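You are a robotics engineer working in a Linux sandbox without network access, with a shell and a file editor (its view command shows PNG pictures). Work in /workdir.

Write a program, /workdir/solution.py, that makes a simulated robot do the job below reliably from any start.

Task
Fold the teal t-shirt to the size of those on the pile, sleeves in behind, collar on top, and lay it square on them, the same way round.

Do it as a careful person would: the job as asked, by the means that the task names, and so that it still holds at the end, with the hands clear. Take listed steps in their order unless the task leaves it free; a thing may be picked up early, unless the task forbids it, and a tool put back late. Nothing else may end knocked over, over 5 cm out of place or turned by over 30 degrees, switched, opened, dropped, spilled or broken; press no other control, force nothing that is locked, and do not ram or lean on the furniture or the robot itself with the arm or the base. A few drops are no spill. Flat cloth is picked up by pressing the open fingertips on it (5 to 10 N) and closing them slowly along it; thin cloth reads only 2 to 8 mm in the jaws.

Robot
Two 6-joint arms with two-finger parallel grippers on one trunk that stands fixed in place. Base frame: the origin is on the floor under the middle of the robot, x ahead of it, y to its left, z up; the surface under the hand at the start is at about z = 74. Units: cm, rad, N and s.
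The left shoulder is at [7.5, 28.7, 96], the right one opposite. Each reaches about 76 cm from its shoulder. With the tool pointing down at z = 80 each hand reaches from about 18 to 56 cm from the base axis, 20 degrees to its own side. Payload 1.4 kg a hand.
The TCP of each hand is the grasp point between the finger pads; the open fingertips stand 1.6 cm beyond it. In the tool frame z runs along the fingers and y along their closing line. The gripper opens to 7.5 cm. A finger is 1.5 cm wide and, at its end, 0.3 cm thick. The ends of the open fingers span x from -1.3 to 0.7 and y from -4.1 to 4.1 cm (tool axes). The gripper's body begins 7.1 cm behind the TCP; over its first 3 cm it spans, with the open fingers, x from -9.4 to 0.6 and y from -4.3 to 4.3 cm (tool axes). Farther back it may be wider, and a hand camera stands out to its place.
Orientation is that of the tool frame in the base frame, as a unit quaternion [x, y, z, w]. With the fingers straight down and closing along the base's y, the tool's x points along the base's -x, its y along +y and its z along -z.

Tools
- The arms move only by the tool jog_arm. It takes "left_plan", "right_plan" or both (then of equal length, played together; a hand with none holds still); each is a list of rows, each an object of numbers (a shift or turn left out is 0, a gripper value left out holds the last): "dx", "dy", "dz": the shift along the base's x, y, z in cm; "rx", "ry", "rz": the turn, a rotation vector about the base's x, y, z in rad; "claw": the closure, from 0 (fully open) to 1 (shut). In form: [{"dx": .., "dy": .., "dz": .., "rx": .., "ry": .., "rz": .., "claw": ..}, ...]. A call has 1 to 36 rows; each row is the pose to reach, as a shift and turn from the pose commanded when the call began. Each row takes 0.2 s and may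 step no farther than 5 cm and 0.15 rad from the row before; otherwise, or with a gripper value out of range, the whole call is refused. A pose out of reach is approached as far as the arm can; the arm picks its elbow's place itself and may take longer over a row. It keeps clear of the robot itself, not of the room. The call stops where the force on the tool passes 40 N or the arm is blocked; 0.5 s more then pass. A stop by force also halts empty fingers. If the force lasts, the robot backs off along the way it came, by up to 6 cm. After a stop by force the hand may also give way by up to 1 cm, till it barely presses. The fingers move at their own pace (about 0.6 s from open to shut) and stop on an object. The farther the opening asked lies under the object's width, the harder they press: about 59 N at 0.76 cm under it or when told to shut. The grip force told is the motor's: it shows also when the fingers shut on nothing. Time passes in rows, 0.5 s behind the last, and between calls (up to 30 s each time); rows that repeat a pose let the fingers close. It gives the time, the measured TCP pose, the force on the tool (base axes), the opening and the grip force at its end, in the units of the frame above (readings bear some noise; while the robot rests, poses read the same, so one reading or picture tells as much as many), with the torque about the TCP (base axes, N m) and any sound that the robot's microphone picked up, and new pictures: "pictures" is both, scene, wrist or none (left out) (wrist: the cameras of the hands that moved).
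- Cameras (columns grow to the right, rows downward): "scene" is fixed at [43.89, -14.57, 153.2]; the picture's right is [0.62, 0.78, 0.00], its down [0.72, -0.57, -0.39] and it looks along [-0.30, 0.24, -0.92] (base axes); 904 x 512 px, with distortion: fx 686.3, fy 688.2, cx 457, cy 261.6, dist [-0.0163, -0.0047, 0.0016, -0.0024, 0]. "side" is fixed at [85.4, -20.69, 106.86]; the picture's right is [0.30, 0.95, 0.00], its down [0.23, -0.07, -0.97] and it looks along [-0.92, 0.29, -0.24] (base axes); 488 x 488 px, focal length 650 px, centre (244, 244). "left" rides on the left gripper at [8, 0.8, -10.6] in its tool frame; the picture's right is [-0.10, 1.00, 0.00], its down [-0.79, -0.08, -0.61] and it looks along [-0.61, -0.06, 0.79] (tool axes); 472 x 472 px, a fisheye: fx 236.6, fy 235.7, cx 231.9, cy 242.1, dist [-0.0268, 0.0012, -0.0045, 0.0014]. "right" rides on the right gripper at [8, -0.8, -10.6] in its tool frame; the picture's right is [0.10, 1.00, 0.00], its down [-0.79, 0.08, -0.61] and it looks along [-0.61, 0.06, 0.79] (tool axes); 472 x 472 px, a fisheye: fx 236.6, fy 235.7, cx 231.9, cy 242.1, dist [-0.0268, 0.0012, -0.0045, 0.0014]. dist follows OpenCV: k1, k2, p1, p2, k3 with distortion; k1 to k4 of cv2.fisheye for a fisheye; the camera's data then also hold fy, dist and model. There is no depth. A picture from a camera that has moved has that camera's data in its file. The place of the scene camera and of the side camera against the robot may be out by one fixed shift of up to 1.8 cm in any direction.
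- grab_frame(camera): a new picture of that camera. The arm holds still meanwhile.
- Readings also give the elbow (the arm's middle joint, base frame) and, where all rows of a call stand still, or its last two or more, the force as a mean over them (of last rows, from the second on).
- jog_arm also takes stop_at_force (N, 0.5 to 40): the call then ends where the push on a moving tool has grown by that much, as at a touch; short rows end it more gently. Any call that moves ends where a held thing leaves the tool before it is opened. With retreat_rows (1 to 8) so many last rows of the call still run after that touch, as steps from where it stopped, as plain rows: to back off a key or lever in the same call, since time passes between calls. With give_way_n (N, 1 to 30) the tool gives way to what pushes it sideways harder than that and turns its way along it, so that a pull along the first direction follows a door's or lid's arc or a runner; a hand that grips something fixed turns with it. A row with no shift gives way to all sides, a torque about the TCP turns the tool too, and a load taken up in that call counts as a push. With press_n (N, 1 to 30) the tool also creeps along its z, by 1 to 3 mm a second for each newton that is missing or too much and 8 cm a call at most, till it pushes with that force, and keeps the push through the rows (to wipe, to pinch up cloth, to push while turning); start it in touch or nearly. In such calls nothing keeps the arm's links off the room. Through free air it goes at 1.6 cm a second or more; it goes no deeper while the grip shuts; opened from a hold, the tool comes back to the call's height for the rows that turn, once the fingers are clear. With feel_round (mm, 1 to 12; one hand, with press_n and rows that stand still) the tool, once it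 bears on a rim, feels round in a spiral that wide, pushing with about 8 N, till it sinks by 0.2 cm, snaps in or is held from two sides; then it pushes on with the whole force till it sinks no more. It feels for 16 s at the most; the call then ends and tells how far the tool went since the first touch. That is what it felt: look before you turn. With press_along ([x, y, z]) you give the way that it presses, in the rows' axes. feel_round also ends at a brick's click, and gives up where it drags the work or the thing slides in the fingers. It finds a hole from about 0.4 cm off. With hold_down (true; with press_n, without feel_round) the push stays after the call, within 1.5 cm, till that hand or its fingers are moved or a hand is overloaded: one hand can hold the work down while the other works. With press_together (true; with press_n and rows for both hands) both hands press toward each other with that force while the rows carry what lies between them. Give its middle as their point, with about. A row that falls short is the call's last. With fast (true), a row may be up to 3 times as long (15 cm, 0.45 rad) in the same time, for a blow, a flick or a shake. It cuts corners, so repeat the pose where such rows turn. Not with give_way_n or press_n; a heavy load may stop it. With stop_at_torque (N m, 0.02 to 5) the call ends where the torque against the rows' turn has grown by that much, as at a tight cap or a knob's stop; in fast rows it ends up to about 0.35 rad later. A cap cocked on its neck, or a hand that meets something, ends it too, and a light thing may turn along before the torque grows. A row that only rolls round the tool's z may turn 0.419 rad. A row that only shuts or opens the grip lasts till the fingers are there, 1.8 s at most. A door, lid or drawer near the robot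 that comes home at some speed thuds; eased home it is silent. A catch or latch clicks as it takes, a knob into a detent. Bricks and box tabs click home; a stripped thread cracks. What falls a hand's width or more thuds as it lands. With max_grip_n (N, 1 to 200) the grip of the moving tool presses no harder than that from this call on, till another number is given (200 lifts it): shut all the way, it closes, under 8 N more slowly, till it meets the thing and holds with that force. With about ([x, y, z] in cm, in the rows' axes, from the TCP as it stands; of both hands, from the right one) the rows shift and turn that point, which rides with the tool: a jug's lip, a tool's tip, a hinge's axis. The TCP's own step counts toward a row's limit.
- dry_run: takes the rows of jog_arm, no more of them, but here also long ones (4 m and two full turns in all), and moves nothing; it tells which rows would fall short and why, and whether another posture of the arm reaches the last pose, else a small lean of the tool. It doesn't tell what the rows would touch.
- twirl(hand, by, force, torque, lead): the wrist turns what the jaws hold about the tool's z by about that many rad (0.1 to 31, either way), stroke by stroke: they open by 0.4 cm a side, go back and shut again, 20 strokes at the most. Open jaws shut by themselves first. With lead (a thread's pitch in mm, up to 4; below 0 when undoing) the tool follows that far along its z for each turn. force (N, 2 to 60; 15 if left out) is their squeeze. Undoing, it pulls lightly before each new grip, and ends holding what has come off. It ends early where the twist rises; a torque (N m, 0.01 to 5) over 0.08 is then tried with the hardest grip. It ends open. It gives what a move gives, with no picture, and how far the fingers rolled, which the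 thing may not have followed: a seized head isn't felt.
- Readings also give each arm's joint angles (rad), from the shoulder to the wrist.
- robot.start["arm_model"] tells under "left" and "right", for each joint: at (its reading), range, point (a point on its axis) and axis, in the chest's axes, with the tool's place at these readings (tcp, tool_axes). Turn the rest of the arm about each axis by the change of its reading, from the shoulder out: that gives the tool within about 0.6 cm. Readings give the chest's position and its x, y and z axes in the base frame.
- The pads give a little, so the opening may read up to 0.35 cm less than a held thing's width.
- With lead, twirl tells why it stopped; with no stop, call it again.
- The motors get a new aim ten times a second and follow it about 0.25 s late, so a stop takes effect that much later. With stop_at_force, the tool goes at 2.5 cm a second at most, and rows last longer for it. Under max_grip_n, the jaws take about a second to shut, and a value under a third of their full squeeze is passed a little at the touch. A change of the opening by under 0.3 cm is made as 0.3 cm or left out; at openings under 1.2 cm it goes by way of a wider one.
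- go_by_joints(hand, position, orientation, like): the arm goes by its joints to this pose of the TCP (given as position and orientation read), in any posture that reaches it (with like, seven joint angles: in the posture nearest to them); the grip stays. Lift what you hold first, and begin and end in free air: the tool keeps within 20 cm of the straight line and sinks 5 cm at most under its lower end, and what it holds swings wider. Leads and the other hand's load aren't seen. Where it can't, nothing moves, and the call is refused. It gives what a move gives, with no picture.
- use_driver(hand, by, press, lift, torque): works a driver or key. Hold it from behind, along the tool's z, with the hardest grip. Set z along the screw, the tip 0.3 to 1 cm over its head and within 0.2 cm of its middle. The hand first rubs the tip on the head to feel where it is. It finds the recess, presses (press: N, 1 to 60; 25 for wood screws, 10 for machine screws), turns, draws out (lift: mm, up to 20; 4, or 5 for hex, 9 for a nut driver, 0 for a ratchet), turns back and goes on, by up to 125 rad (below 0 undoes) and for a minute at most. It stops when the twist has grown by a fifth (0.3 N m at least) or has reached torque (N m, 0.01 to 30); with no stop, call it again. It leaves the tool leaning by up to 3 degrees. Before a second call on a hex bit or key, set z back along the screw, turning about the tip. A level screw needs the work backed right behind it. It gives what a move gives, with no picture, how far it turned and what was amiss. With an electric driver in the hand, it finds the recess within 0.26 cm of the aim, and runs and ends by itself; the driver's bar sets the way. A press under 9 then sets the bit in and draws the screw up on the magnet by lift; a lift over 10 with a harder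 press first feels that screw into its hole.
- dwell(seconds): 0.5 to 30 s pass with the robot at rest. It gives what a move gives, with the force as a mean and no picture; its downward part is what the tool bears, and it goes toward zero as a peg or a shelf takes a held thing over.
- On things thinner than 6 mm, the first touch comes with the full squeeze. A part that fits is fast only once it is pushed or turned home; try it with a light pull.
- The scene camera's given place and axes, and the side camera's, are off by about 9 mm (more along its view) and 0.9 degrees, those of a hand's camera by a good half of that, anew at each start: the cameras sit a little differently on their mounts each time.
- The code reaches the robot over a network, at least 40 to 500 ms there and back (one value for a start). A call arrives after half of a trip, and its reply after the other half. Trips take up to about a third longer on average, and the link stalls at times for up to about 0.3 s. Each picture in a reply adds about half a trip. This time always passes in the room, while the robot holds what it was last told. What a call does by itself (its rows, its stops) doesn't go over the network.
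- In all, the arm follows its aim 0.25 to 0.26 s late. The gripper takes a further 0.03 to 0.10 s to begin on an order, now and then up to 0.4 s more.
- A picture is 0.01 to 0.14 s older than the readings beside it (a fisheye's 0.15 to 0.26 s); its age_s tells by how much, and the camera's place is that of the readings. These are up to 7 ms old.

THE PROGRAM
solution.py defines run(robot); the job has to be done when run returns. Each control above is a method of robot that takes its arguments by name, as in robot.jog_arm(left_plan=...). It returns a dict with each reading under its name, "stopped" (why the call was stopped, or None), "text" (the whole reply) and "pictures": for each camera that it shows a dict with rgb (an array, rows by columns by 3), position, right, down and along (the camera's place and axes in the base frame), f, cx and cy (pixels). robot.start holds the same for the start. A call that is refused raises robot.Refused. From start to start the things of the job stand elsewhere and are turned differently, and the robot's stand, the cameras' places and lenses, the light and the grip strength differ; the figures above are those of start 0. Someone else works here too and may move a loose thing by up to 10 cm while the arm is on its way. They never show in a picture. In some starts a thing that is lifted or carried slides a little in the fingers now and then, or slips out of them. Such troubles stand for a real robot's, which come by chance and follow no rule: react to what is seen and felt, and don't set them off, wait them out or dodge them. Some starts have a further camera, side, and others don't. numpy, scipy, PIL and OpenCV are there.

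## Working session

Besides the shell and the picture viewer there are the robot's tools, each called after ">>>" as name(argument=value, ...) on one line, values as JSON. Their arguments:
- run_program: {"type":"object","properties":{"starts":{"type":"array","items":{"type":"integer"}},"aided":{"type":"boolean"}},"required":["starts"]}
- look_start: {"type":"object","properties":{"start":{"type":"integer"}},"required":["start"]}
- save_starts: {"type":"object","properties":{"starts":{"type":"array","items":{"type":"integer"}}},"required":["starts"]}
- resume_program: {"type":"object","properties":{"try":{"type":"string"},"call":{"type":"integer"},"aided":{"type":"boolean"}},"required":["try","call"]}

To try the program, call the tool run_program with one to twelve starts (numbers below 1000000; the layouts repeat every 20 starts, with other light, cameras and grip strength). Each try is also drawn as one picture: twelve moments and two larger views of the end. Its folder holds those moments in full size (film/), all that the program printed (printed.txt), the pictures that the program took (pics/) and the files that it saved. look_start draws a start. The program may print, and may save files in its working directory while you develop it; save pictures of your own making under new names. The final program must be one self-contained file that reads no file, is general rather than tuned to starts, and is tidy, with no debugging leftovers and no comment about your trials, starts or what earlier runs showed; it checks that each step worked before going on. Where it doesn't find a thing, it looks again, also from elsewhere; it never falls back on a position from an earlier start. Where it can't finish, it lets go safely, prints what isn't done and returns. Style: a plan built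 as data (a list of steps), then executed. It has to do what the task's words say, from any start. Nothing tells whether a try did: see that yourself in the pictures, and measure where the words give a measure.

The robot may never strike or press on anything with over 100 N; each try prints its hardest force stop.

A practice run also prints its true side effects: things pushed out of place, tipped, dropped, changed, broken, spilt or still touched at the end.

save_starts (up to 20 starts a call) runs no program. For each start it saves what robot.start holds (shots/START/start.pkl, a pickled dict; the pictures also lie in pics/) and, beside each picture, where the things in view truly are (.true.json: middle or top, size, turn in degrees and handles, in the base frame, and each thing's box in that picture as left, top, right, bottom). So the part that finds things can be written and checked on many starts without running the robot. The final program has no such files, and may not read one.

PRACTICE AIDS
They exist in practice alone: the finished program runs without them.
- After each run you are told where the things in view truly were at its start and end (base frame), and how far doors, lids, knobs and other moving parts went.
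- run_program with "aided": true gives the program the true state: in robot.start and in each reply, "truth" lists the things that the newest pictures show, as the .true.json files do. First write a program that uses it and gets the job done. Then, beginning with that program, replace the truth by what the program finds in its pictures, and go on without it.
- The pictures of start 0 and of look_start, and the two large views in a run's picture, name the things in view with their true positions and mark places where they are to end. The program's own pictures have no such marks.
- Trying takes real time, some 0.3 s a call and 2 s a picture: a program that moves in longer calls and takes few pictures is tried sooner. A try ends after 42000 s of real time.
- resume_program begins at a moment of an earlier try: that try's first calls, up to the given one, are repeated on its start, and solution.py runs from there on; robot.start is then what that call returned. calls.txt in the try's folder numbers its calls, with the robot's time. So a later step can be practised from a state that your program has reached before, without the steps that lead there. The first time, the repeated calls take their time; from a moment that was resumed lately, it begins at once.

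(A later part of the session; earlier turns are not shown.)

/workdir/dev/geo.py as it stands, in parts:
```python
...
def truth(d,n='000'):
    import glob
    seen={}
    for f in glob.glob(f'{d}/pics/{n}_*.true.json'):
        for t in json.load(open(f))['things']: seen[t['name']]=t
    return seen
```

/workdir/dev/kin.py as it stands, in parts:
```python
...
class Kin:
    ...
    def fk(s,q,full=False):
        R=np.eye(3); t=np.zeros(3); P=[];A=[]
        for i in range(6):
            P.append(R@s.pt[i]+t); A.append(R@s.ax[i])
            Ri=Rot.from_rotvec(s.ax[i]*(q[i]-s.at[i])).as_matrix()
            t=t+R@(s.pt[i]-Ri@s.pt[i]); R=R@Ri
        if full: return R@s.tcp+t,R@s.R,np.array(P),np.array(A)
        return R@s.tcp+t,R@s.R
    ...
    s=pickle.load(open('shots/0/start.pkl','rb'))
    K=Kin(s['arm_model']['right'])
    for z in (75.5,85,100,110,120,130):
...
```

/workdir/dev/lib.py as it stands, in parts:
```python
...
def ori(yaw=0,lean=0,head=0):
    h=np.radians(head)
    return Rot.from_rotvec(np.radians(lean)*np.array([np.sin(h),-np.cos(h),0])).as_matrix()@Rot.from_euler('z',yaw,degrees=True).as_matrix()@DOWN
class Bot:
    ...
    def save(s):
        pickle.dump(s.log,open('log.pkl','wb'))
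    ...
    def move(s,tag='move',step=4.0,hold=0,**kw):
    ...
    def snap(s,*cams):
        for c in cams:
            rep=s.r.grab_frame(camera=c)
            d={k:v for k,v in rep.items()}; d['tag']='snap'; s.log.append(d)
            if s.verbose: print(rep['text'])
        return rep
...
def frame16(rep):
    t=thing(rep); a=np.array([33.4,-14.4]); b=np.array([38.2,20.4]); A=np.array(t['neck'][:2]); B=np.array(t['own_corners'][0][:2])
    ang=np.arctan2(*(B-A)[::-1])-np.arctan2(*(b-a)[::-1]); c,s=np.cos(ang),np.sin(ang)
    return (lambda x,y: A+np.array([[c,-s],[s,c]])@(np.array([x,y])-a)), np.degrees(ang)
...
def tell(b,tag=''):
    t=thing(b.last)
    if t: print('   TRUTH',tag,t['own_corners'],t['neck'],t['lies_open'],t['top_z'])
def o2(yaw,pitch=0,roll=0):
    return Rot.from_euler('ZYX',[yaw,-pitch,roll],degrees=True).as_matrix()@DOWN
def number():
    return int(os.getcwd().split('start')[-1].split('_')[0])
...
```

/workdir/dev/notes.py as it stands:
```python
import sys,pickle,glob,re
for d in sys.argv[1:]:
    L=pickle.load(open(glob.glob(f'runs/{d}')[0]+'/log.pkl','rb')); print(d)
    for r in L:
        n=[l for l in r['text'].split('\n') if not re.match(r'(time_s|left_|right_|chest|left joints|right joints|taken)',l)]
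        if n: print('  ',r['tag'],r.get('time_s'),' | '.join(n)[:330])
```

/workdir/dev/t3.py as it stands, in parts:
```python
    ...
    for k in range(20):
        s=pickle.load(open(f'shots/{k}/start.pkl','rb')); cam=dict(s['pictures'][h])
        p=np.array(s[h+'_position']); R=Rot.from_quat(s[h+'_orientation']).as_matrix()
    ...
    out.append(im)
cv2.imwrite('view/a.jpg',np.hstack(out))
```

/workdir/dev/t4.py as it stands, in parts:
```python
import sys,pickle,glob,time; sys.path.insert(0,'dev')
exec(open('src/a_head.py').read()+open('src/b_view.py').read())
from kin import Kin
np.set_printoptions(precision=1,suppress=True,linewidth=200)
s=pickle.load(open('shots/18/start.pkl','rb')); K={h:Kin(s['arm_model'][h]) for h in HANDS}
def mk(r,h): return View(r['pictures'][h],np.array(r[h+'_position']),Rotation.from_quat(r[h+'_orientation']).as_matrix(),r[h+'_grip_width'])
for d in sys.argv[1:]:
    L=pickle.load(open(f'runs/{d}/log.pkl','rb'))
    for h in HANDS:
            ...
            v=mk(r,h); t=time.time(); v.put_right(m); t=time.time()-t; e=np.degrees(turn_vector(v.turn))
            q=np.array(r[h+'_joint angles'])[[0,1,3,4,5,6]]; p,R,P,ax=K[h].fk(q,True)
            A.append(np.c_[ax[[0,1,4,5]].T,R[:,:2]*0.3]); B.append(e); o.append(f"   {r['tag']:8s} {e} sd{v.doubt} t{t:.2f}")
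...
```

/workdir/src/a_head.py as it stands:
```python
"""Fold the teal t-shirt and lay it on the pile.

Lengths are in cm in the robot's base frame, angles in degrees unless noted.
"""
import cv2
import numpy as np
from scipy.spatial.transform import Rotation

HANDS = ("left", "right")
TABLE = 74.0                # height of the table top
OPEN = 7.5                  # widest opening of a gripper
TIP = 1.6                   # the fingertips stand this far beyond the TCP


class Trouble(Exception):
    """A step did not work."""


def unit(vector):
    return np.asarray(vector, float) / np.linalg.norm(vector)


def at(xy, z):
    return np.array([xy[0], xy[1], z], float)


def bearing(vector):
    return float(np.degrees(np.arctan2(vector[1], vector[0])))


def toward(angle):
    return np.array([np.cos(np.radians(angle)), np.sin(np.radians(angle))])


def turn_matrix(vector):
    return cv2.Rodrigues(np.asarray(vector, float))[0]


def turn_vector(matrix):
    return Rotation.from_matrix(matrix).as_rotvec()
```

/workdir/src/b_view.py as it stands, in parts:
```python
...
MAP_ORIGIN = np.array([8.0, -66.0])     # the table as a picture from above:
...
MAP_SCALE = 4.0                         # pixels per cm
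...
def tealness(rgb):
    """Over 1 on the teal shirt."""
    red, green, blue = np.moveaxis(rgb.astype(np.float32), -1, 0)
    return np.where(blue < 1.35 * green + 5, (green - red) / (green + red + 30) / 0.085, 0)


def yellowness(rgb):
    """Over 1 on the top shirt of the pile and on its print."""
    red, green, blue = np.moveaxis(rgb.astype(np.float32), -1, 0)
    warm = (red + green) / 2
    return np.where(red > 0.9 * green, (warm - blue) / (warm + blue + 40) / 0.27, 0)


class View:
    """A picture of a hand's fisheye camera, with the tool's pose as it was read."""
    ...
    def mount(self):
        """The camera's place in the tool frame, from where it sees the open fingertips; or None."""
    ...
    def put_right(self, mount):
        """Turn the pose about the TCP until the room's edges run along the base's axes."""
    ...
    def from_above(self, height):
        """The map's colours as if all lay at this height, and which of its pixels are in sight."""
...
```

```bash
cd /workdir && cat > dev/t5.py <<'E'
import sys,pickle,glob,time; sys.path.insert(0,'dev')
exec(open('src/a_head.py').read()+open('src/b_view.py').read())
from geo import truth
np.set_printoptions(precision=1,suppress=True,linewidth=200)
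def mk(r,h): return View(r['pictures'][h],np.array(r[h+'_position']),Rotation.from_quat(r[h+'_orientation']).as_matrix(),r[h+'_grip_width'])
ims=[]
for k in range(20):
    s=pickle.load(open(f'shots/{k}/start.pkl','rb')); T=truth(f'shots/{k}'); o=f'{k:2d}'
    t=T['teal t-shirt']; y=T['folded yellow t-shirt']
    for h in HANDS:
        v=mk(s,h); m=v.mount()
        if m is None: o+=' nomount'; m=(v.place-v.tcp)@v.tool
        v.put_right(m); o+=f' {h[0]} rot {np.degrees(turn_vector(v.turn))}'
        c,seen=v.from_above(74.9); M=np.uint8((tealness(c)>1)&seen)
        C=max(cv2.findContours(M,0,1)[0],key=len)[:,0]/MAP_SCALE+MAP_ORIGIN
        a=np.array(t['own_corners'][0][:2]); u=unit(a-t['neck'][:2]); d=toward(bearing(u)-35)
        near=C[np.linalg.norm(C-a,axis=1)<4]
        if len(near): o+=f' hem {near[np.argmax(near@d)]-a}'
        if h=='right':
            c2,seen2=v.from_above(77.4); M2=cv2.morphologyEx(np.uint8((yellowness(c2)>1)&seen2),cv2.MORPH_OPEN,np.ones((5,5)))
            n,lab,st,cen=cv2.connectedComponentsWithStats(M2); j=1+np.argmin(np.linalg.norm(cen[1:]/4+MAP_ORIGIN-y['centre'][:2],axis=1))
            (cx,cy),(w,hh),an=cv2.minAreaRect(cv2.findNonZero(np.uint8(lab==j)))
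            cut=(cv2.dilate(np.uint8(lab==j),np.ones((5,5)))&~seen2).sum()
            o+=f" pile {np.array([cx,cy])/4+MAP_ORIGIN-y['centre'][:2]} {np.array(sorted([w,hh]))/4} {(an-y['yaw']+45)%90-45:.1f} cut {cut}"
            if k<6:
                im=c2[:,:,::-1].copy(); im[~seen2]//=2
                cv2.drawContours(im,cv2.findContours(M2,0,1)[0],-1,(0,0,255)); cv2.drawContours(im,cv2.findContours(np.uint8((tealness(c2)>1)&seen2),0,1)[0],-1,(255,0,255)); ims.append(im.transpose(1,0,2)[::-1,::-1])
    print(o)
cv2.imwrite('view/a.jpg',np.vstack([np.hstack(ims[i:i+3]) for i in (0,3)]))
E
python dev/t5.py
```

```text
 0 l rot [1.2 0.1 3. ] hem [ 0.8 -1.2] r rot [-1.4  4.  -0.4] hem [-0.5  0.5] pile [-1.5  1. ] [17.9 22. ] 1.1 cut 180
 1 l rot [ 0.8 -1.6  0.8] hem [-0.2  0.5] r rot [-2.3 -1.4 -0.2] hem [-0.5 -0.8] pile [-0.4  0.2] [19.4 21.6] 1.2 cut 0
 2 l rot [ 0.8 -0.8 -1.5] r rot [-1.6  1.4  0. ] hem [-0.4  0.5] pile [-1.4  0.8] [17.7 21.9] 1.0 cut 84
 3 l rot [ 3.6  3.1 -0.2] hem [-0.2 -0.9] r rot [-0.8  3.2  0.7] hem [0.  1.6] pile [-2.2  0.6] [14.9 21.9] -4.9 cut 222
 4 l rot [ 3.6  2.1 -4.3] hem [-0.6 -1.6] r rot [-1.   0.8  0.3] hem [-0.1  0.4] pile [-0.8  0.2] [17.6 21.3] 2.0 cut 50
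 5 nomount l rot [-1.1 -3.4 -1.5] hem [ 0.6 -0.1] r rot [ 1.3 -2.2 -0.2] hem [-0.1 -1.1] pile [-0.9 -0.9] [17.5 22.2] 2.0 cut 5
 6 l rot [ 0.3 -1.5  3. ] hem [-0.1  0.2] r rot [-0.5  0.5 -2.5] hem [-0.4  0.4] pile [-1.2  0.4] [17.7 21.7] 0.9 cut 117
 7 l rot [4.  1.4 2.5] hem [-0.5 -0.8] r rot [ 1.1 -4.1 -2.1] hem [-0.2 -2. ] pile [ 0.2 -2.1] [19. 22.] 1.1 cut 0
 8 l rot [ 2.5  1.4 -1.1] hem [-0.6 -1.4] r rot [-0.5 -4.4 -1.1] hem [-0.1  0.1] pile [-1.   0.4] [17.8 21.6] 1.4 cut 46
 9 l rot [-1.1 -3.8 -2.1] hem [-0.4  0.2] r rot [-0.4  0.8  3.1] hem [-0.6  0.2] pile [-2.   0.6] [18.3 21.6] 3.7 cut 74
10 l rot [ 0.6 -2.3  0.1] hem [-0.2  0.3] r rot [ 0.8  1.3 -3. ] hem [-1.  -0.2] pile [-1.2 -0.1] [17.6 20.2] 2.4 cut 180
11 l rot [ 2.3 -1.2  1.6] hem [-0.3 -0.5] r rot [-0.  -0.8  0.4] hem [-0.3 -0.3] pile [-1.9 -0.1] [17.9 22.6] 1.8 cut 150
12 l rot [-0.6 -0.  -2.6] hem [-0.1  0.2] r rot [1.  1.5 0.8] hem [-0.4 -0.8] pile [-0.4 -0. ] [18.  21.8] 1.5 cut 81
13 l rot [ 5.4 -0.6 -0.9] hem [-0.9 -1. ] r rot [0.7 0.9 3.9] hem [-0.6 -0.2] pile [-1.5  0.3] [17.5 22.2] 1.0 cut 64
14 l rot [-0.   5.  -0.9] hem [-0.2 -0.8] r rot [ 0.1 -0.8 -1. ] hem [ 0.  -0.3] pile [-0.7 -0.3] [18.3 21.3] -0.7 cut 0
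15 l rot [-2.8 -3.2  2.9] hem [0.  0.1] r rot [ 0.7 -0.9 -0.7] hem [-0.2 -0.9] pile [-1.2 -0.3] [18.2 22.5] 1.0 cut 56
16 l rot [1.3 0.9 1. ] hem [ 0.  -0.4] r rot [-1.8  4.2 -1.7] hem [-0.2  0.6] pile [-1.7  0.8] [18.1 21. ] -1.5 cut 0
17 l rot [1.4 1.9 3.3] hem [ 0.  -0.7] r rot [-1.  -0.9  3.6] hem [-0.5 -0.2] pile [-0.8  0.1] [17.8 21.1] 1.6 cut 98
18 l rot [-0.5  0.6  1.1] hem [-0.1 -0.4] r rot [0.2 1.4 1. ] hem [-0.1  0.4] pile [-1.6  0.3] [17.5 22.2] 1.7 cut 140
19 l rot [0.1 0.2 0.2] hem [-2.1  0.4] r rot [-1.   1.1 -1. ] hem [-0.6 -0.1] pile [-1.5  1. ] [17.8 21.7] 1.4 cut 0
```

View /workdir/view/a.jpg

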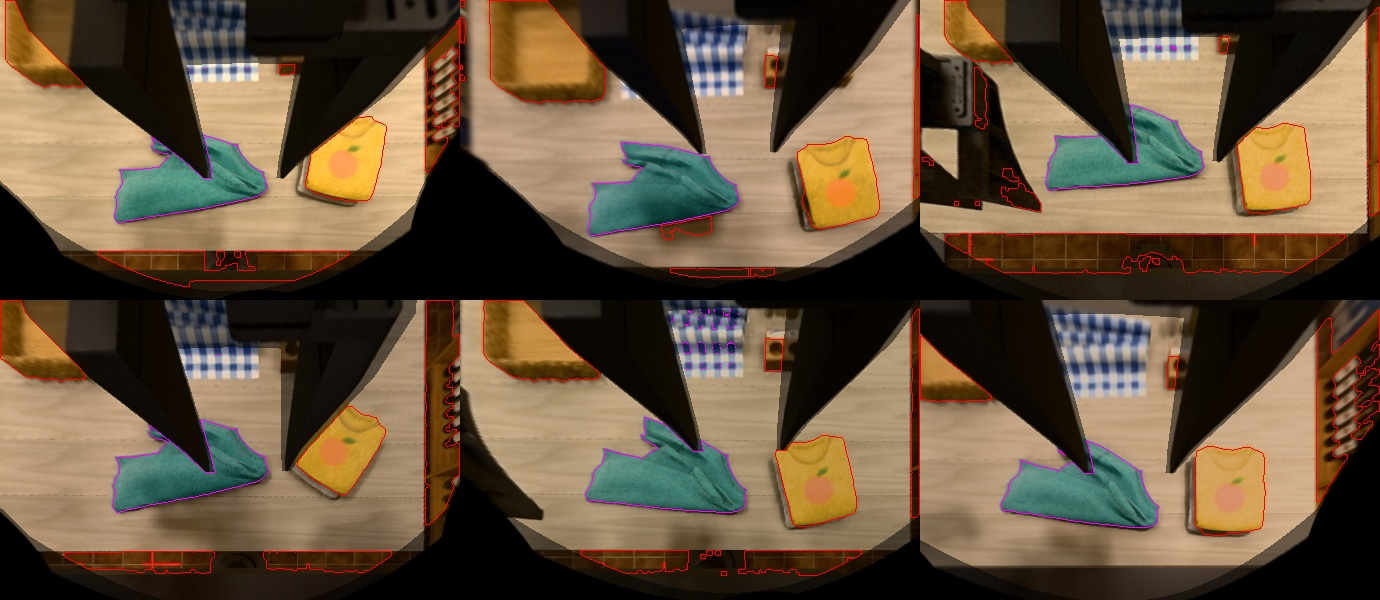

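```bash
cd /workdir && python - <<'E'
import re
s=open('dev/lib.py').read()
s=s.replace("        print(o)\n        if s.verbose: print(rep['text'])","        open('log.txt','a').write(o+'\\n')")
s=s.replace("    if t: print('   TRUTH',tag,t['own_corners'],t['neck'],t['lies_open'],t['top_z'])","    pass")
open('dev/lib.py','w').write(s)
E
cat > dev/e4.py <<'E'
def dry(b,goals):
    plans={}
    for h,path in goals.items():
        p0,R0=b.cmd[h]
        plans[h+'_plan']=[dict(zip(('dx','dy','dz','rx','ry','rz'),map(float,(*(np.array(p)-p0),*Rot.from_matrix(R@R0.T).as_rotvec())))) for p,R in path]
    try: r=b.r.dry_run(**plans); return r['text'],{k:v for k,v in r.items() if k not in('text','pictures')}
    except b.r.Refused as e: return 'REFUSED '+str(e),{}
def run(robot):
    b=Bot(robot); k=number()%20; rng=np.random.default_rng(k)
    try:
        if k<6:
            seq=[dict(left=((32,36,95),o2(-30,5),0),right=((34,-6,101),o2(15,18),0)),
                 dict(right=((36,-32,100),o2(0,12),0),left=((34,10,101),o2(-15,18),0)),
                 dict(left=((42,20,83),o2(-98),0),right=((30,-17,83),o2(90),0)),
                 dict(left=((53,19,83),o2(-90,15),0),right=((58,-12,83),o2(72,25),0)),
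                 dict(left=((41,19,83),o2(-90,5),0),right=((40,-12,83),o2(85,5),0)),
                 dict(left=((32,36,95),o2(-30,5),0),right=((34,-6,101),o2(15,18),0)),
                 dict(left=((30,-14,84),o2(-35,18),0),right=((44,-14,84),o2(15,5),0)),
                 dict(left=((32,36,95),o2(-30,5),0),right=((36,-8,84),o2(10,0),0)),
                 dict(right=((30,-36,86),o2(85,0),0)),
                 dict(right=((36,-32,100),o2(0,12),0))]
            for i,g in enumerate(seq):
                b.move('pose',**g,step=5,hold=1,pictures='wrist'); b.snap(*g)
                for j in range(3):
                    d={h:(b.cmd[h][0]+rng.normal(0,1,3)*[1,1,0.5]*(1,2,0.5)[j]*(i!=6)+[0,0,(-1,1,0)[j]],) for h in g}
                    b.move('jig',**d)
        else:
            out=[]
            b.move('pose',left=((30,-10,90),o2(-35,18),0),right=((45,-18,90),o2(15,5),0),step=5)
            ys=np.arange(-14,27,4.)
            for ly,ll,lh in [(ly,ll,lh) for ly in ((-35,-10,-60) if k==6 else (-90,15,35)) for ll,lh in ((18,-45),(30,-70),(35,-20),(35,-100),(0,0))]:
                for ry,rl,rh in [(ry,rl,rh) for ry in (15,50,90) for rl,rh in ((25,45),(25,90),(40,70),(40,100))]:
                    t,d=dry(b,dict(left=[((30,y,79),ori(ly,ll,lh)) for y in ys],right=[((44,y,79),ori(ry,rl,rh)) for y in ys]))
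                    out.append(((ly,ll,lh),(ry,rl,rh),t,d))
            pickle.dump(out,open('dry.pkl','wb'))
    finally:
        b.save()
E
cat dev/lib.py dev/e4.py > solution.py
```

```text
(no output)
```

>>> run_program(starts=[0,1,2,3,4,5,6,7], aided=true)

```text
start 0: the program ran to its end; ended at 59 s after 58 calls; force stops 0; side effects: none; picture: runs/006_start0/film.png
truly, at the start (base frame, cm): teal t-shirt middle [39.4, 2.7, 75.2], its own corners (two of the hem, then the upper outer ends) [[42.2, 21.0, 75.1], [38.6, 17.2, 74.2], [52.2, 10.7, 74.9], [43.3, -6.2, 74.6]], the middle of its top edge [45.2, -14.0, 74.2], 47% lying open; folded yellow t-shirt middle [45.3, -38.8, 77.1], turned -102.0 degrees; folded white t-shirt middle [45.1, -38.8, 75.0], turned -104.0 degrees
truly, at the end (base frame, cm): teal t-shirt middle [39.4, 2.7, 75.2], its own corners (two of the hem, then the upper outer ends) [[42.2, 21.0, 75.1], [38.6, 17.2, 74.2], [52.2, 10.7, 74.9], [43.3, -6.2, 74.6]], the middle of its top edge [45.2, -14.0, 74.2], 47% lying open; folded yellow t-shirt middle [45.3, -38.8, 77.1], turned -102.0 degrees; folded white t-shirt middle [45.1, -38.8, 75.0], turned -104.0 degrees

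start 1: the program ran to its end; ended at 55 s after 58 calls; force stops 0; side effects: none; picture: runs/006_start1/film.png
truly, at the start (base frame, cm): teal t-shirt middle [35.4, 1.2, 75.2], its own corners (two of the hem, then the upper outer ends) [[38.2, 19.5, 75.1], [34.6, 15.7, 74.2], [48.2, 9.2, 74.9], [39.3, -7.7, 74.6]], the middle of its top edge [41.2, -15.5, 74.2], 47% lying open; folded yellow t-shirt middle [37.7, -45.8, 77.1], turned -79.0 degrees; folded white t-shirt middle [37.7, -44.8, 75.0], turned -81.0 degrees; wooden cruet stand middle [68.6, -39.0, 75.3], turned 90.0 degrees
truly, at the end (base frame, cm): teal t-shirt middle [35.4, 1.2, 75.2], its own corners (two of the hem, then the upper outer ends) [[38.2, 19.5, 75.1], [34.6, 15.7, 74.2], [48.2, 9.2, 74.9], [39.3, -7.7, 74.6]], the middle of its top edge [41.2, -15.5, 74.2], 47% lying open; folded yellow t-shirt middle [37.7, -45.8, 77.1], turned -79.0 degrees; folded white t-shirt middle [37.7, -44.8, 75.0], turned -81.0 degrees; wooden cruet stand middle [68.6, -39.0, 75.3], turned 90.0 degrees

start 2: the program ran to its end; ended at 65 s after 58 calls; force stops 0; side effects: none; picture: runs/006_start2/film.png
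truly, at the start (base frame, cm): teal t-shirt middle [46.5, -1.5, 75.2], its own corners (two of the hem, then the upper outer ends) [[50.9, 16.5, 75.1], [46.9, 13.0, 74.2], [59.9, 5.4, 74.8], [49.7, -10.7, 74.6]], the middle of its top edge [50.9, -18.7, 74.2], 47% lying open; folded yellow t-shirt middle [42.2, -40.6, 77.1], turned -84.0 degrees; folded white t-shirt middle [42.2, -39.9, 75.0], turned -87.0 degrees
truly, at the end (base frame, cm): teal t-shirt middle [46.5, -1.5, 75.2], its own corners (two of the hem, then the upper outer ends) [[50.9, 16.5, 75.1], [46.9, 13.0, 74.2], [59.9, 5.4, 74.8], [49.7, -10.7, 74.6]], the middle of its top edge [50.9, -18.7, 74.2], 47% lying open; folded yellow t-shirt middle [42.2, -40.6, 77.1], turned -84.0 degrees; folded white t-shirt middle [42.2, -39.9, 75.0], turned -87.0 degrees

start 3: the program ran to its end; ended at 52 s after 58 calls; force stops 0; side effects: none; picture: runs/006_start3/film.png
truly, at the start (base frame, cm): teal t-shirt middle [42.8, 2.5, 75.2], its own corners (two of the hem, then the upper outer ends) [[45.0, 20.9, 75.1], [41.5, 16.9, 74.2], [55.3, 11.0, 74.8], [47.0, -6.3, 74.6]], the middle of its top edge [49.2, -14.0, 74.2], 46% lying open; folded yellow t-shirt middle [48.0, -37.9, 77.1], turned -122.0 degrees; folded white t-shirt middle [47.8, -37.1, 75.0], turned -124.0 degrees
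truly, at the end (base frame, cm): teal t-shirt middle [42.8, 2.5, 75.2], its own corners (two of the hem, then the upper outer ends) [[45.0, 20.9, 75.1], [41.5, 16.9, 74.2], [55.3, 11.0, 74.8], [47.0, -6.3, 74.6]], the middle of its top edge [49.2, -14.0, 74.2], 46% lying open; folded yellow t-shirt middle [48.0, -37.9, 77.1], turned -122.0 degrees; folded white t-shirt middle [47.8, -37.1, 75.0], turned -124.0 degrees

start 4: the program ran to its end; ended at 57 s after 58 calls; force stops 0; side effects: none; picture: runs/006_start4/film.png
truly, at the start (base frame, cm): teal t-shirt middle [39.6, -1.8, 75.2], its own corners (two of the hem, then the upper outer ends) [[47.1, 15.1, 75.1], [42.6, 12.4, 74.2], [54.1, 2.6, 74.8], [41.0, -11.5, 74.6]], the middle of its top edge [40.8, -19.5, 74.2], 47% lying open; folded yellow t-shirt middle [38.6, -40.8, 77.1], turned -78.0 degrees; folded white t-shirt middle [38.5, -39.9, 75.0], turned -80.0 degrees
truly, at the end (base frame, cm): teal t-shirt middle [39.6, -1.8, 75.2], its own corners (two of the hem, then the upper outer ends) [[47.1, 15.1, 75.1], [42.6, 12.4, 74.2], [54.1, 2.6, 74.8], [41.0, -11.5, 74.6]], the middle of its top edge [40.8, -19.5, 74.2], 47% lying open; folded yellow t-shirt middle [38.6, -40.8, 77.1], turned -78.0 degrees; folded white t-shirt middle [38.5, -39.9, 75.0], turned -80.0 degrees

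start 5: the program ran to its end; ended at 52 s after 58 calls; force stops 0; side effects: none; picture: runs/006_start5/film.png
truly, at the start (base frame, cm): teal t-shirt middle [36.2, 10.5, 75.2], its own corners (two of the hem, then the upper outer ends) [[44.6, 27.1, 75.1], [39.9, 24.5, 74.2], [50.9, 14.2, 74.8], [37.2, 0.8, 74.6]], the middle of its top edge [36.6, -7.2, 74.2], 47% lying open; folded yellow t-shirt middle [36.0, -27.8, 77.1], turned -92.0 degrees; folded white t-shirt middle [35.9, -27.7, 75.0], turned -95.0 degrees
truly, at the end (base frame, cm): teal t-shirt middle [36.2, 10.5, 75.2], its own corners (two of the hem, then the upper outer ends) [[44.6, 27.1, 75.1], [39.9, 24.5, 74.2], [50.9, 14.2, 74.8], [37.2, 0.8, 74.6]], the middle of its top edge [36.6, -7.2, 74.2], 47% lying open; folded yellow t-shirt middle [36.0, -27.8, 77.1], turned -92.0 degrees; folded white t-shirt middle [35.9, -27.7, 75.0], turned -95.0 degrees; wooden cruet stand middle [68.6, -24.0, 75.3], turned 90.0 degrees

start 6: the program ran to its end; ended at 22 s after 181 calls; force stops 0; side effects: none; picture: runs/006_start6/film.png
truly, at the start (base frame, cm): teal t-shirt middle [33.9, -9.5, 75.2], its own corners (two of the hem, then the upper outer ends) [[41.1, 7.6, 75.1], [36.7, 4.7, 74.2], [48.3, -4.8, 74.8], [35.5, -19.1, 74.6]], the middle of its top edge [35.5, -27.2, 74.2], 47% lying open; folded yellow t-shirt middle [44.9, -46.7, 77.1], turned -95.0 degrees; folded white t-shirt middle [44.7, -46.8, 75.0], turned -98.0 degrees
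truly, at the end (base frame, cm): teal t-shirt middle [33.9, -9.5, 75.2], its own corners (two of the hem, then the upper outer ends) [[41.1, 7.6, 75.1], [36.7, 4.7, 74.2], [48.3, -4.8, 74.8], [35.5, -19.1, 74.6]], the middle of its top edge [35.5, -27.2, 74.2], 47% lying open; folded yellow t-shirt middle [44.9, -46.7, 77.1], turned -95.0 degrees; folded white t-shirt middle [44.7, -46.8, 75.0], turned -98.0 degrees; checked napkin middle [78.9, -10.5, 75.3], its own corners [[93.1, 4.2, 74.0], [67.3, 7.0, 74.0], [68.0, -27.0, 74.0], [84.2, -28.6, 74.0]], 65% lying open; wooden cruet stand middle [73.6, -44.0, 75.3], turned 90.0 degrees

start 7: the program ran to its end; ended at 30 s after 181 calls; force stops 0; side effects: none; picture: runs/006_start7/film.png
truly, at the start (base frame, cm): teal t-shirt middle [30.7, -2.2, 75.2], its own corners (two of the hem, then the upper outer ends) [[36.2, 15.5, 75.1], [32.0, 12.2, 74.2], [44.5, 3.9, 74.9], [33.3, -11.6, 74.6]], the middle of its top edge [34.0, -19.6, 74.2], 47% lying open; folded yellow t-shirt middle [32.5, -40.8, 77.1], turned -71.0 degrees; folded white t-shirt middle [32.3, -40.3, 75.0], turned -74.0 degrees
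truly, at the end (base frame, cm): teal t-shirt middle [30.7, -2.2, 75.2], its own corners (two of the hem, then the upper outer ends) [[36.2, 15.5, 75.1], [32.0, 12.2, 74.2], [44.5, 3.9, 74.9], [33.3, -11.6, 74.6]], the middle of its top edge [34.0, -19.6, 74.2], 47% lying open; folded yellow t-shirt middle [32.5, -40.8, 77.1], turned -71.0 degrees; wooden cruet stand middle [63.6, -34.0, 75.3], turned 90.0 degrees; folded white t-shirt middle [32.3, -40.3, 75.0], turned -74.0 degrees; checked napkin middle [68.9, -0.5, 75.3], its own corners [[83.1, 14.2, 74.0], [57.3, 17.0, 74.0], [58.0, -17.0, 74.0], [74.2, -18.6, 74.0]], 65% lying open; yellow oil cruet middle [76.0, -30.5, 79.8], turned 90.0 degrees; blue saffron pot middle [74.8, -37.5, 77.3], turned 90.0 degrees; red vinegar cruet middle [74.8, -44.5, 79.8], turned 90.0 degrees
```

```bash
cd /workdir && python dev/notes.py 006_start0 006_start3 | cut -c1-250 | head -20; python - <<'E'
import pickle,re
for k in (6,7):
    D=pickle.load(open(f'/workdir/runs/006_start{k}/dry.pkl','rb'))
    if k==6: print(D[0]); print(D[20])
E
```

```text
006_start0
006_start3
((-35, 18, -45), (15, 25, 45), 'right hand would fall short: row 2, 3, 4, 5, 6, 7, 9, 10, 11 (row 2: the arm would meet the other arm; short by 3.3 cm and 0.0 rad; no clear posture reaches the last pose from here)', {'stopped': None, 'right hand would fall short': 'row 2, 3, 4, 5, 6, 7, 9, 10, 11 (row 2: the arm would meet the other arm; short by 3.3 cm and 0.0 rad; no clear posture reaches the last pose from here)', 'truth': [{'name': 'teal t-shirt', 'centre': [33.9, -9.5, 75.2], 'corners': [[41.0, -25.7, 74.2], [41.5, 7.4, 74.2], [26.9, 11.7, 74.6], [26.3, -30.5, 75.6]], 'top_z': 77.5, 'own_corners': [[41.1, 7.6, 75.1], [36.7, 4.7, 74.2], [48.3, -4.8, 74.8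], [35.5, -19.1, 74.6]], 'lies_open': 0.47, 'neck': [35.5, -27.2, 74.2]}, {'name': 'folded yellow t-shirt', 'centre': [44.9, -46.7, 77.1], 'size': [18.9, 22.9, 2.1], 'yaw': -95.0, 'tilt': 0, 'foot_top_z': [76.1, 78.2]}, {'name': 'folded white t-shirt', 'centre': [44.7, -46.8, 75.0], 'size': [18.9, 22.9, 2.1], 'yaw': -98.0, 'tilt': 0, 'foot_top_z': [73.8, 76.2]}, {'name': 'checked napkin', 'centre': [78.9, -10.5, 75.3], 'corners': [[84.2, -28.6, 74.0], [93.1, 4.2, 74.0], [67.3, 7.0, 74.0], [68.0, -27.0, 74.0]], 'top_z': 78.0, 'own_corners': [[93.1, 4.2, 74.0], [67.3, 7.0, 74.0], [68.0, -27.0, 74.0], [84.2, -28.6, 74.0]], 'lies_open': 0.65}, {'name': 'wooden cruet stand', 'centre': [73.6, -44.0, 75.3], 'size': [22.4, 8.0, 2.6], 'yaw': 90.0, 'tilt': 0, 'foot_top_z': [74.0, 76.6]}]})
((-35, 30, -70), (90, 25, 45), 'right hand would fall short: row 1, 2, 3, 4, 5, 6, 7, 8, 9, 10, 11 (row 1: the arm would meet the other arm; short by 5.0 cm and 0.576 rad; no clear posture reaches the last pose from here)', {'stopped': None, 'right hand would fall short': 'row 1, 2, 3, 4, 5, 6, 7, 8, 9, 10, 11 (row 1: the arm would meet the other arm; short by 5.0 cm and 0.576 rad; no clear posture reaches the last pose from here)', 'truth': [{'name': 'teal t-shirt', 'centre': [33.9, -9.5, 75.2], 'corners': [[41.0, -25.7, 74.2], [41.5, 7.4, 74.2], [26.9, 11.7, 74.6], [26.3, -30.5, 75.6]], 'top_z': 77.5, 'own_corners': [[41.1, 7.6, 75.1], [36.7, 4.7, 74.2], [48.3, -4.8, 74.8], [35.5, -19.1, 74.6]], 'lies_open': 0.47, 'neck': [35.5, -27.2, 74.2]}, {'name': 'folded yellow t-shirt', 'centre': [44.9, -46.7, 77.1], 'size': [18.9, 22.9, 2.1], 'yaw': -95.0, 'tilt': 0, 'foot_top_z': [76.1, 78.2]}, {'name': 'folded white t-shirt', 'centre': [44.7, -46.8, 75.0], 'size': [18.9, 22.9, 2.1], 'yaw': -98.0, 'tilt':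 0, 'foot_top_z': [73.8, 76.2]}, {'name': 'checked napkin', 'centre': [78.9, -10.5, 75.3], 'corners': [[84.2, -28.6, 74.0], [93.1, 4.2, 74.0], [67.3, 7.0, 74.0], [68.0, -27.0, 74.0]], 'top_z': 78.0, 'own_corners': [[93.1, 4.2, 74.0], [67.3, 7.0, 74.0], [68.0, -27.0, 74.0], [84.2, -28.6, 74.0]], 'lies_open': 0.65}, {'name': 'wooden cruet stand', 'centre': [73.6, -44.0, 75.3], 'size': [22.4, 8.0, 2.6], 'yaw': 90.0, 'tilt': 0, 'foot_top_z': [74.0, 76.6]}]})
```

```bash
cd /workdir && python - <<'E'
import pickle,re
rows={}
for k in (6,7):
    for l,r,t,d in pickle.load(open(f'/workdir/runs/006_start{k}/dry.pkl','rb')):
        s=['.']*11
        for h in ('left','right'):
            m=d.get(h+' hand would fall short')
            if m:
                why='x' if 'other arm' in m else h[0]
                for i in re.findall(r'\d+',m.split('(')[0]): s[int(i)-1]=why
        rows.setdefault(l,{})[r]=''.join(s)
R=list(next(iter(rows.values())))
print(' '*16,*[f'{str(r).replace(" ",""):11s}' for r in R])
for l,v in rows.items(): print(f'{str(l):16s}',*[v[r] for r in R])
E
```

```text
                 (15,25,45)  (15,25,90)  (15,40,70)  (15,40,100) (50,25,45)  (50,25,90)  (50,40,70)  (50,40,100) (90,25,45)  (90,25,90)  (90,40,70)  (90,40,100)
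(-35, 18, -45)   .xxxxxx.xxx .......rrrr ..........r ........rrr xxxxxxxxxxx .......rrrr ..........r ........rrr xxx.....xxx ........rrr xxxxxxxxx.x ........rrr
(-35, 30, -70)   ........rrr .......rrrr ..........r ........rrr xxxxxxx.xxx .......rrrr ..........r ........rrr xxxxxxxxxxx ........rrr ..........r ........rrr
(-35, 35, -20)   ........rrr .......rrrr ..........r ........rrr ........rrr .......rrrr ..........r ........rrr ........rrr ........rrr ..........r ........rrr
(-35, 35, -100)  ........rrr .......rrrr ..........r ........rrr xx......xxx .......rrrr .......xxxx ........rrr x.......xxx ..xxxxxxxxx x.........x ........rrr
(-35, 0, 0)      xxx.....xxx l......xxxx xxxxxxxxxxx l.......rrr x.......xxx l.....xxxxx xxl.......x l.......rrr x.......xxx x.......xxx x.........x l..lxxxxxxx
(-10, 18, -45)   xxxx....xxx .......rrrr ..........r ........rrr xxxxxxxxxxx .......rrrr ..........r ........rrr xxxxxxxxxxx ........rrr xxxxxxx...x ........rrr
(-10, 30, -70)   ........rrr .......rrrr ..........r ........rrr ........rrr .......rrrr ..........r ........rrr xxxxxxxxxxx ........rrr ..........r ........rrr
(-10, 35, -20)   lllllxl.xxx lllllxlxxxx llllllxl..x llllxl..xxx lllllxl.xxx lllllxlxxxx llllllxl..x lllllxl.xxx l.......rrr lllllxl.xxx lxl.......x llllllxlxxx
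(-10, 35, -100)  ........rrr .......rrrr ..........r ........rrr xxxxxxxxxxx .......rrrr .....xxxx.x ........rrr xx......xxx ..x....xxxx ..........r ........rrr
(-10, 0, 0)      xx......xxx .......xxxx xxxxxxxx..x ........rrr x.......xxx ....xxxxxxx xx........x ........rrr x.......xxx ........rrr x.........x ..xxxxxxxxx
(-60, 18, -45)   ........rrr .......rrrr ..........r ........rrr ..xxxxxxxxx .......rrrr ..........r ........rrr xxx.....xxx ........rrr xxxxxxxxxxx ........rrr
(-60, 30, -70)   ........rrr .......rrrr ..........r ........rrr xxxxx...xxx .......rrrr ..........r ........rrr xxxxxxxxxxx ........rrr ..........r ........rrr
(-60, 35, -20)   ........rrr .......rrrr ..........r ........rrr ........rrr .......rrrr ..........r ........rrr ........rrr ........rrr ..........r ........rrr
(-60, 35, -100)  ........rrr .......rrrr ..........r ........rrr xx......xxx .......rrrr .........xr ........rrr x.......xxx ........rrr x.........x ........rrr
(-60, 0, 0)      xxxxxxxxxxx l......rrrr xxxxxxxxxxx l.......rrr x.......xxx l......xxxx xxxxxxxxxxx l.......rrr x.......xxx lxx.....xxx x.........x l....xxxxxx
(-90, 18, -45)   ........rrr .......rrrr ..........r ........rrr ........rrr .......rrrr ..........r ........rrr ...xxxxxxxx ........rrr xxxxxxx...x ........rrr
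(-90, 30, -70)   ........rrr .......rrrr ..........r ........rrr ........rrr .......rrrr ..........r ........rrr xxxxxxxxxxx ........rrr ..........r ........rrr
(-90, 35, -20)   ........rrr .......rrrr ..........r ........rrr ........rrr .......rrrr ..........r ........rrr ........rrr ........rrr ..........r ........rrr
(-90, 35, -100)  ........rrr .......rrrr ..........r ........rrr xxxxxxxxxxx .......rrrr ..........r ........rrr xx......xxx ........rrr ..........r ........rrr
(-90, 0, 0)      xx.....xxxx l......rrrr l.lllxxxxxx l.......rrr xxxxxxl.xxx l......rrrr xxxxxxxxxxx l.......rrr xxxxxl..xxx l......rrrr x.........x l.......rrr
(15, 18, -45)    ........rrr .......rrrr ..........r ........rrr xxxxxxxxxxx .......rrrr ..........r ........rrr xxxxxxxxxxx ........rrr x.........x ........rrr
(15, 30, -70)    ........rrr .......rrrr ..........r ........rrr ........rrr .......rrrr ..........r ........rrr xxxxxx.xxxx ........rrr ..........r ........rrr
(15, 35, -20)    llllllxlxxx lllllxlxxxx lllllllxl.x lllllxl.xxx llllllxlxxx lllllxlxxxx lllllllxl.x lllllxl.xxx xl......xxx lllllxl.xxx llx.......x llllllxlxxx
(15, 35, -100)   ........rrr .......rrrr ..........r ........rrr .....xxxxxx ......xrrrr ...xxx....x ........rrr xx......xxx xxxxxxx.xxx ..........r ........rrr
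(15, 0, 0)       xx......xxx .......rrrr xxxxx.....x ........rrr x.......xxx ....xxxxxxx xx........x ........rrr x.......xxx xx......xxx xx........x ...xxxx.xxx
(35, 18, -45)    ........rrr .......rrrr ..........r ........rrr .x......xxx .......rrrr ..........r ........rrr xxxxxxxxxxx ........rrr ..........r ........rrr
(35, 30, -70)    ........rrr .......rrrr ..........r ........rrr ........rrr .......rrrr ..........r ........rrr x.......xxx ........rrr ..........r ........rrr
(35, 35, -20)    llllllxlxxx lllllllrrrr lllllllxl.x llllllxlxxx llllllxlxxx llllllxxxxx lllllllxl.x llllllxlxxx llllllxlxxx llllllxlxxx lllxxxxxl.x lllllllxxxx
(35, 35, -100)   ........rrr .......rrrr ..........r ........rrr .....xxxxxx .......rrrr ..........r ........rrr x.......xxx ........rrr ..........r ........rrr
(35, 0, 0)       xxxxxxxxxxx .......rrrr ..........r ........rrr xx......xxx .......rrrr xxxxxx....x ........rrr x.......xxx xxxxxxxxxxx xxxxxxxxxxx ........rrr
```

```bash
cd /workdir && cat > dev/t6.py <<'E'
import sys,pickle,glob,time; sys.path.insert(0,'dev')
exec(open('src/a_head.py').read()+open('src/b_view.py').read())
from kin import Kin
np.set_printoptions(precision=1,suppress=True,linewidth=200)
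s=pickle.load(open('shots/18/start.pkl','rb')); K={h:Kin(s['arm_model'][h]) for h in HANDS}
for d in sys.argv[1:]:
    L=pickle.load(open(f'runs/{d}/log.pkl','rb'))
    for h in HANDS:
        rs=[]
        for i,r in enumerate(L):
            if r['tag']=='pose' and h in r['pictures']:
                sn=[x for x in L[i+1:i+3] if x['tag']=='snap' and h in x['pictures']][0]
                rs.append((r,r['pictures'][h],sn['pictures'][h]))
        mk=lambda r,p: View(p,np.array(r[h+'_position']),Rotation.from_quat(r[h+'_orientation']).as_matrix(),r[h+'_grip_width'])
        M=[mk(r,p).mount() for r,_,p in rs]; m=np.median([m for m in M if m is not None],0); print(d,h,sum(x is None for x in M),np.std([m for m in M if m is not None],0)*10)
        A=[];B=[];o=[]
        for r,p1,p2 in rs:
            v1=mk(r,p1); v1.put_right(m); v=mk(r,p2); v.put_right(m); e=np.degrees(turn_vector(v.turn)); e1=np.degrees(turn_vector(v1.turn))
            q=np.array(r[h+'_joint angles'])[[0,1,3,4,5,6]]; p,R,P,ax=K[h].fk(q,True)
            A.append(np.c_[ax[[0,1,4,5]].T,R[:,:2]*0.3]); B.append(e); o.append(f"   {np.round(p)} first-second {e1-e} {np.linalg.norm(p1['position']-p2['position']):.2f} e {e} sd{v.doubt}")
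        A=np.vstack(A); B=np.hstack(B); x=np.linalg.solve(A.T@A+0.05*np.eye(6),A.T@B); res=(B-A@x).reshape(-1,3)
        for a,b in zip(o,res): print(a,'res',b)
        print('   fit',x)
E
python dev/t6.py 006_start0 006_start4 006_start5
```

```text
006_start0 left 1 [0.3 0.8 0.4]
   [32. 36. 96.] first-second [0.2 0.2 0.8] 0.15 e [-1.1  1.1  3.2] sd[0.1 0.2 0.1] res [-0.2 -0.1  0.1]
   [ 34.  10. 101.] first-second [-0.2  0.1 -0.6] 0.06 e [-0.4  1.6  2.6] sd[0.1 0.2 0.1] res [-0.2  0.1 -0.2]
   [42. 20. 84.] first-second [-0.1 -0.2  1.1] 0.11 e [0.3 1.6 3.1] sd[0.1 0.2 0.1] res [0.2 0.1 0. ]
   [53. 19. 84.] first-second [ 0.2 -0.9 -0.3] 0.06 e [0.3 1.7 2.7] sd[0.1 0.2 0.2] res [ 0.5  0.1 -0.3]
   [41. 19. 82.] first-second [ 0.2  0.9 -0.1] 0.10 e [0.2 1.6 3.2] sd[0.1 0.2 0.1] res [0.1 0.1 0.1]
   [32. 36. 94.] first-second [-0.1 -0.  -0.4] 0.07 e [-1.2  0.8  2.7] sd[0.1 0.2 0.1] res [-0.3 -0.5 -0.3]
   [ 30. -14.  85.] first-second [ 0.2 -0.2 -0.1] 0.02 e [0.9 1.6 3.1] sd[0.2 0.1 0.1] res [0.5 0.1 0.3]
   [32. 36. 95.] first-second [ 0.  -0.8  1.1] 0.06 e [-0.9  0.9  3.3] sd[0.1 0.2 0.1] res [-0.  -0.3  0.3]
   fit [-1.9  1.1 -0.5  1.2  0.6  0.4]
006_start0 right 2 [0.6 0.9 0.5]
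   [ 33.  -7. 101.] first-second [ 0.4 -0.3 -0.1] 0.01 e [-2.4  3.9 -0.4] sd[0.2 0.2 0.1] res [-0.5  0.2 -0.1]
   [ 36. -32. 100.] first-second [-0.5  0.3 -0.9] 0.09 e [1.2 4.1 0.1] sd[0.2 0.2 0.2] res [-0.5 -0.3  0.5]
   [ 30. -17.  84.] first-second [-0.3  0.4 -0.8] 0.06 e [-1.5  4.6 -0.7] sd[0.2 0.3 0.1] res [ 0.7 -0.1 -0. ]
   [ 59. -12.  84.] first-second [ 0.2 -4.2  0.4] 0.57 e [-1.5  9.7 -0.3] sd[0.1 0.2 0.2] res [-1.6  3.1 -0.3]
   [ 40. -12.  82.] first-second [ 0.6 -1.2 -0.1] 0.03 e [-1.2  4.2 -0.5] sd[0.1 0.4 0.2] res [ 0.8 -0.9  0.1]
   [ 34.  -6. 100.] first-second [ 0.6 -0.2  1.1] 0.09 e [-2.3  3.6 -0.3] sd[0.2 0.2 0.2] res [-0.6 -0.3  0.1]
   [ 44. -15.  85.] first-second [ 0.1 -0.2  0.1] 0.01 e [-0.7  4.3 -0.6] sd[0.2 0.2 0.3] res [ 0.3 -0.1  0. ]
   [36. -9. 83.] first-second [-0.3  0.2  0.3] 0.02 e [-1.3  3.6 -0.9] sd[0.2 0.2 0.3] res [ 1.  -0.1 -0.2]
   [ 30. -36.  86.] first-second [-0.4  0.2 -1.8] 0.14 e [ 1.6  4.7 -0.8] sd[0.2 0.3 0.1] res [ 0.5 -0.7 -0.2]
   [ 36. -32. 100.] first-second [-0.  -1.3  2. ] 0.08 e [ 1.4  4.3 -0.2] sd[0.2 0.2 0.2] res [-0.4 -0.2  0.2]
   fit [ 3.1  5.2 -0.2  3.7 -1.  -2.3]
006_start4 left 1 [0.3 0.7 0.3]
   [31. 36. 95.] first-second [0.3 0.2 1.5] 0.11 e [-1.3  2.7 -3.8] sd[0.1 0.1 0.1] res [-0.3 -0.2  0.3]
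   [ 34.  10. 101.] first-second [-0.6 -0.  -1.2] 0.06 e [ 3.4  1.9 -4.3] sd[0.1 0.2 0.1] res [ 0.1 -0.4 -0.3]
   [41. 20. 83.] first-second [0.1 0.7 0.6] 0.10 e [ 0.5  3.4 -3.9] sd[0.1 0.2 0.1] res [0.3 0.  0.1]
   [53. 19. 84.] first-second [ 0.2 -0.1 -0.1] 0.07 e [ 0.2  1.9 -4. ] sd[0.1 0.2 0.1] res [ 0.4 -0.4 -0. ]
   [41. 19. 82.] first-second [ 0.2 -0.1 -0.2] 0.07 e [ 0.1  3.4 -4. ] sd[0.2 0.2 0.1] res [0.1 0.4 0. ]
   [32. 36. 94.] first-second [ 0.1 -0.7 -0.3] 0.05 e [-1.5  2.4 -4.3] sd[0.1 0.2 0.1] res [-0.5 -0.3 -0.3]
   [ 30. -13.  84.] first-second [-0.4 -0.5  0. ] 0.02 e [ 5.   1.3 -4.1] sd[0.2 0.2 0.1] res [ 1.   0.2 -0.1]
   [32. 36. 95.] first-second [ 0.1 -0.5  1. ] 0.05 e [-1.2  2.4 -3.7] sd[0.1 0.2 0.1] res [-0.3 -0.5  0.4]
   fit [-0.7  3.7 -0.8 -4.8 -1.2 -1.5]
006_start4 right 1 [5.8 0.6 1. ]
   [ 33.  -7. 101.] first-second [-0.1  0.7  0.3] 0.05 e [-2.  -0.1  0.1] sd[0.1 0.2 0.1] res [-0.2  0.1  0.1]
   [ 36. -32. 100.] first-second [-0.2 -0.2 -0.9] 0.03 e [-1.1  1.5  0. ] sd[0.2 0.1 0.1] res [ 0.7  0.4 -0.1]
   [ 30. -17.  84.] first-second [-0.3  0.9 -0.6] 0.06 e [-2.1 -1.5  0.1] sd[0.2 0.3 0.1] res [-0.  -0.5 -0.3]
   [ 59. -12.  84.] first-second [ 0.2 -2.6  0. ] 0.17 e [-2.6 -0.6 -0.2] sd[0.1 0.2 0.1] res [-0.4 -0.4  0. ]
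   [ 39. -12.  80.] first-second [ 0.1  0.6 -0.1] 0.02 e [-2.5 -1.1  0.6] sd[0.1 0.2 0.2] res [-0.3 -0.3  0.2]
   [34. -6. 98.] first-second [ 0.1 -1.1  1.9] 0.07 e [-1.9  0.6 -0.1] sd[0.1 0.2 0.1] res [-0.1  0.8 -0.1]
   [ 43. -15.  83.] first-second [-0.5  2.8 -0.6] 0.03 e [-2.3 -1.5  0.2] sd[0.2 0.2 0.5] res [-0.2 -1.8 -0.1]
   [36. -8. 82.] first-second [ 0.2 -0.1  0.4] 0.01 e [-2.3  0.3  0.5] sd[0.1 0.2 0.2] res [-0.3  0.3  0. ]
   [ 30. -36.  84.] first-second [-0.2 -0.7 -2.5] 0.09 e [-1.9  0.7  0. ] sd[0.2 0.2 0.1] res [ 0.3  0.5 -0.4]
   [ 36. -32.  99.] first-second [-0.5  0.   1. ] 0.07 e [-1.1  1.   0.7] sd[0.2 0.1 0.2] res [ 0.7 -0.   0.7]
   fit [0.5 0.3 1.6 0.1 1.1 2.2]
006_start5 left 1 [1.5 0.8 2.1]
   [32. 36. 95.] first-second [0.1 0.5 1.3] 0.07 e [-0.  -3.5 -0.6] sd[0.1 0.1 0.1] res [-0.   0.   0.8]
   [ 34.  10. 101.] first-second [ 0.1 -0.1 -0.3] 0.01 e [-1.8 -2.4 -1.8] sd[0.1 0.2 0.2] res [-0.2  0.2 -0.4]
   [42. 20. 84.] first-second [-0.2 -0.9  0.9] 0.06 e [-1.4 -2.8 -1. ] sd[0.2 0.2 0.2] res [0.5 0.2 0.4]
   [53. 19. 84.] first-second [ 0.3 -0.4  0. ] 0.03 e [-1.  -4.8 -1.6] sd[0.1 0.2 0.2] res [ 0.3 -0.9 -0.3]
   [40. 19. 82.] first-second [-0.   0.4 -0.2] 0.01 e [-1.9 -2.6 -1.6] sd[0.2 0.2 0.2] res [ 0.1  0.6 -0.3]
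   [32. 36. 94.] first-second [ 0.2  0.2 -0. ] 0.02 e [-0.4 -4.  -1.8] sd[0.1 0.2 0.1] res [-0.5 -0.5 -0.5]
   [ 30. -13.  84.] first-second [-0.2 -0.3 -0.2] 0.02 e [-2.  -1.7 -1.5] sd[0.1 0.1 0.1] res [ 0.6 -0.2 -0.1]
   [32. 36. 95.] first-second [ 0.3 -0.5  0.8] 0.01 e [-0.1 -3.9 -0.9] sd[0.1 0.1 0.1] res [-0.3 -0.5  0.5]
   fit [-1.6 -3.4 -0.7 -3.  -0.   0.2]
006_start5 right 1 [1.  1.1 1.7]
   [33. -6. 99.] first-second [0.2 0.2 0.1] 0.03 e [ 1.3 -1.9 -0.3] sd[0.1 0.2 0.2] res [-0.2  0.1 -0.1]
   [ 36. -32. 100.] first-second [-0.   0.5 -0.2] 0.07 e [ 0.  -3.3 -0.1] sd[0.2 0.2 0.1] res [ 0.2 -0.9  0.2]
   [ 30. -17.  84.] first-second [-0.1  0.1 -0.3] 0.04 e [ 2.2 -1.8 -1.1] sd[0.2 0.2 0.2] res [ 0.6 -0.4 -0.8]
   [ 59. -12.  84.] first-second [ 0.3 -2.7 -0.1] 0.60 e [ 1.1 -3.3 -0.1] sd[0.1 0.1 0.1] res [ 0.2 -1.4  0.2]
   [ 39. -14.  82.] first-second [-0.5  0.5 -0.2] 0.47 e [-0.5  1.7 -0.1] sd[0.1 0.3 0.3] res [-1.8  3.2  0.2]
   [34. -8. 99.] first-second [ 0.4 -0.3  0.2] 0.02 e [ 1.2 -2.  -0.1] sd[0.1 0.2 0.2] res [-0.1  0.1  0.2]
   [ 43. -17.  84.] first-second [ 0.3 -1.4  0.3] 0.04 e [ 0.4 -2.3 -0.5] sd[0.2 0.1 0.2] res [-0.5 -0.  -0.2]
   [ 36. -11.  82.] first-second [ 0.1 -0.6  1.2] 0.01 e [ 0.9 -2.5  0.4] sd[0.2 0.2 0.3] res [-0.3 -0.3  0.7]
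   [ 30. -38.  85.] first-second [-0.  -0.  -0.7] 0.10 e [ 0.3 -2.6 -1.1] sd[0.1 0.2 0.1] res [ 0.1 -1.  -0.8]
   [ 36. -35.  99.] first-second [-0.1 -0.4  0.7] 0.04 e [ 0.1 -2.7  0.2] sd[0.2 0.1 0.1] res [ 0.4 -0.3  0.5]
   fit [-0.7 -1.9  0.2 -0.4 -0.9 -2. ]
```

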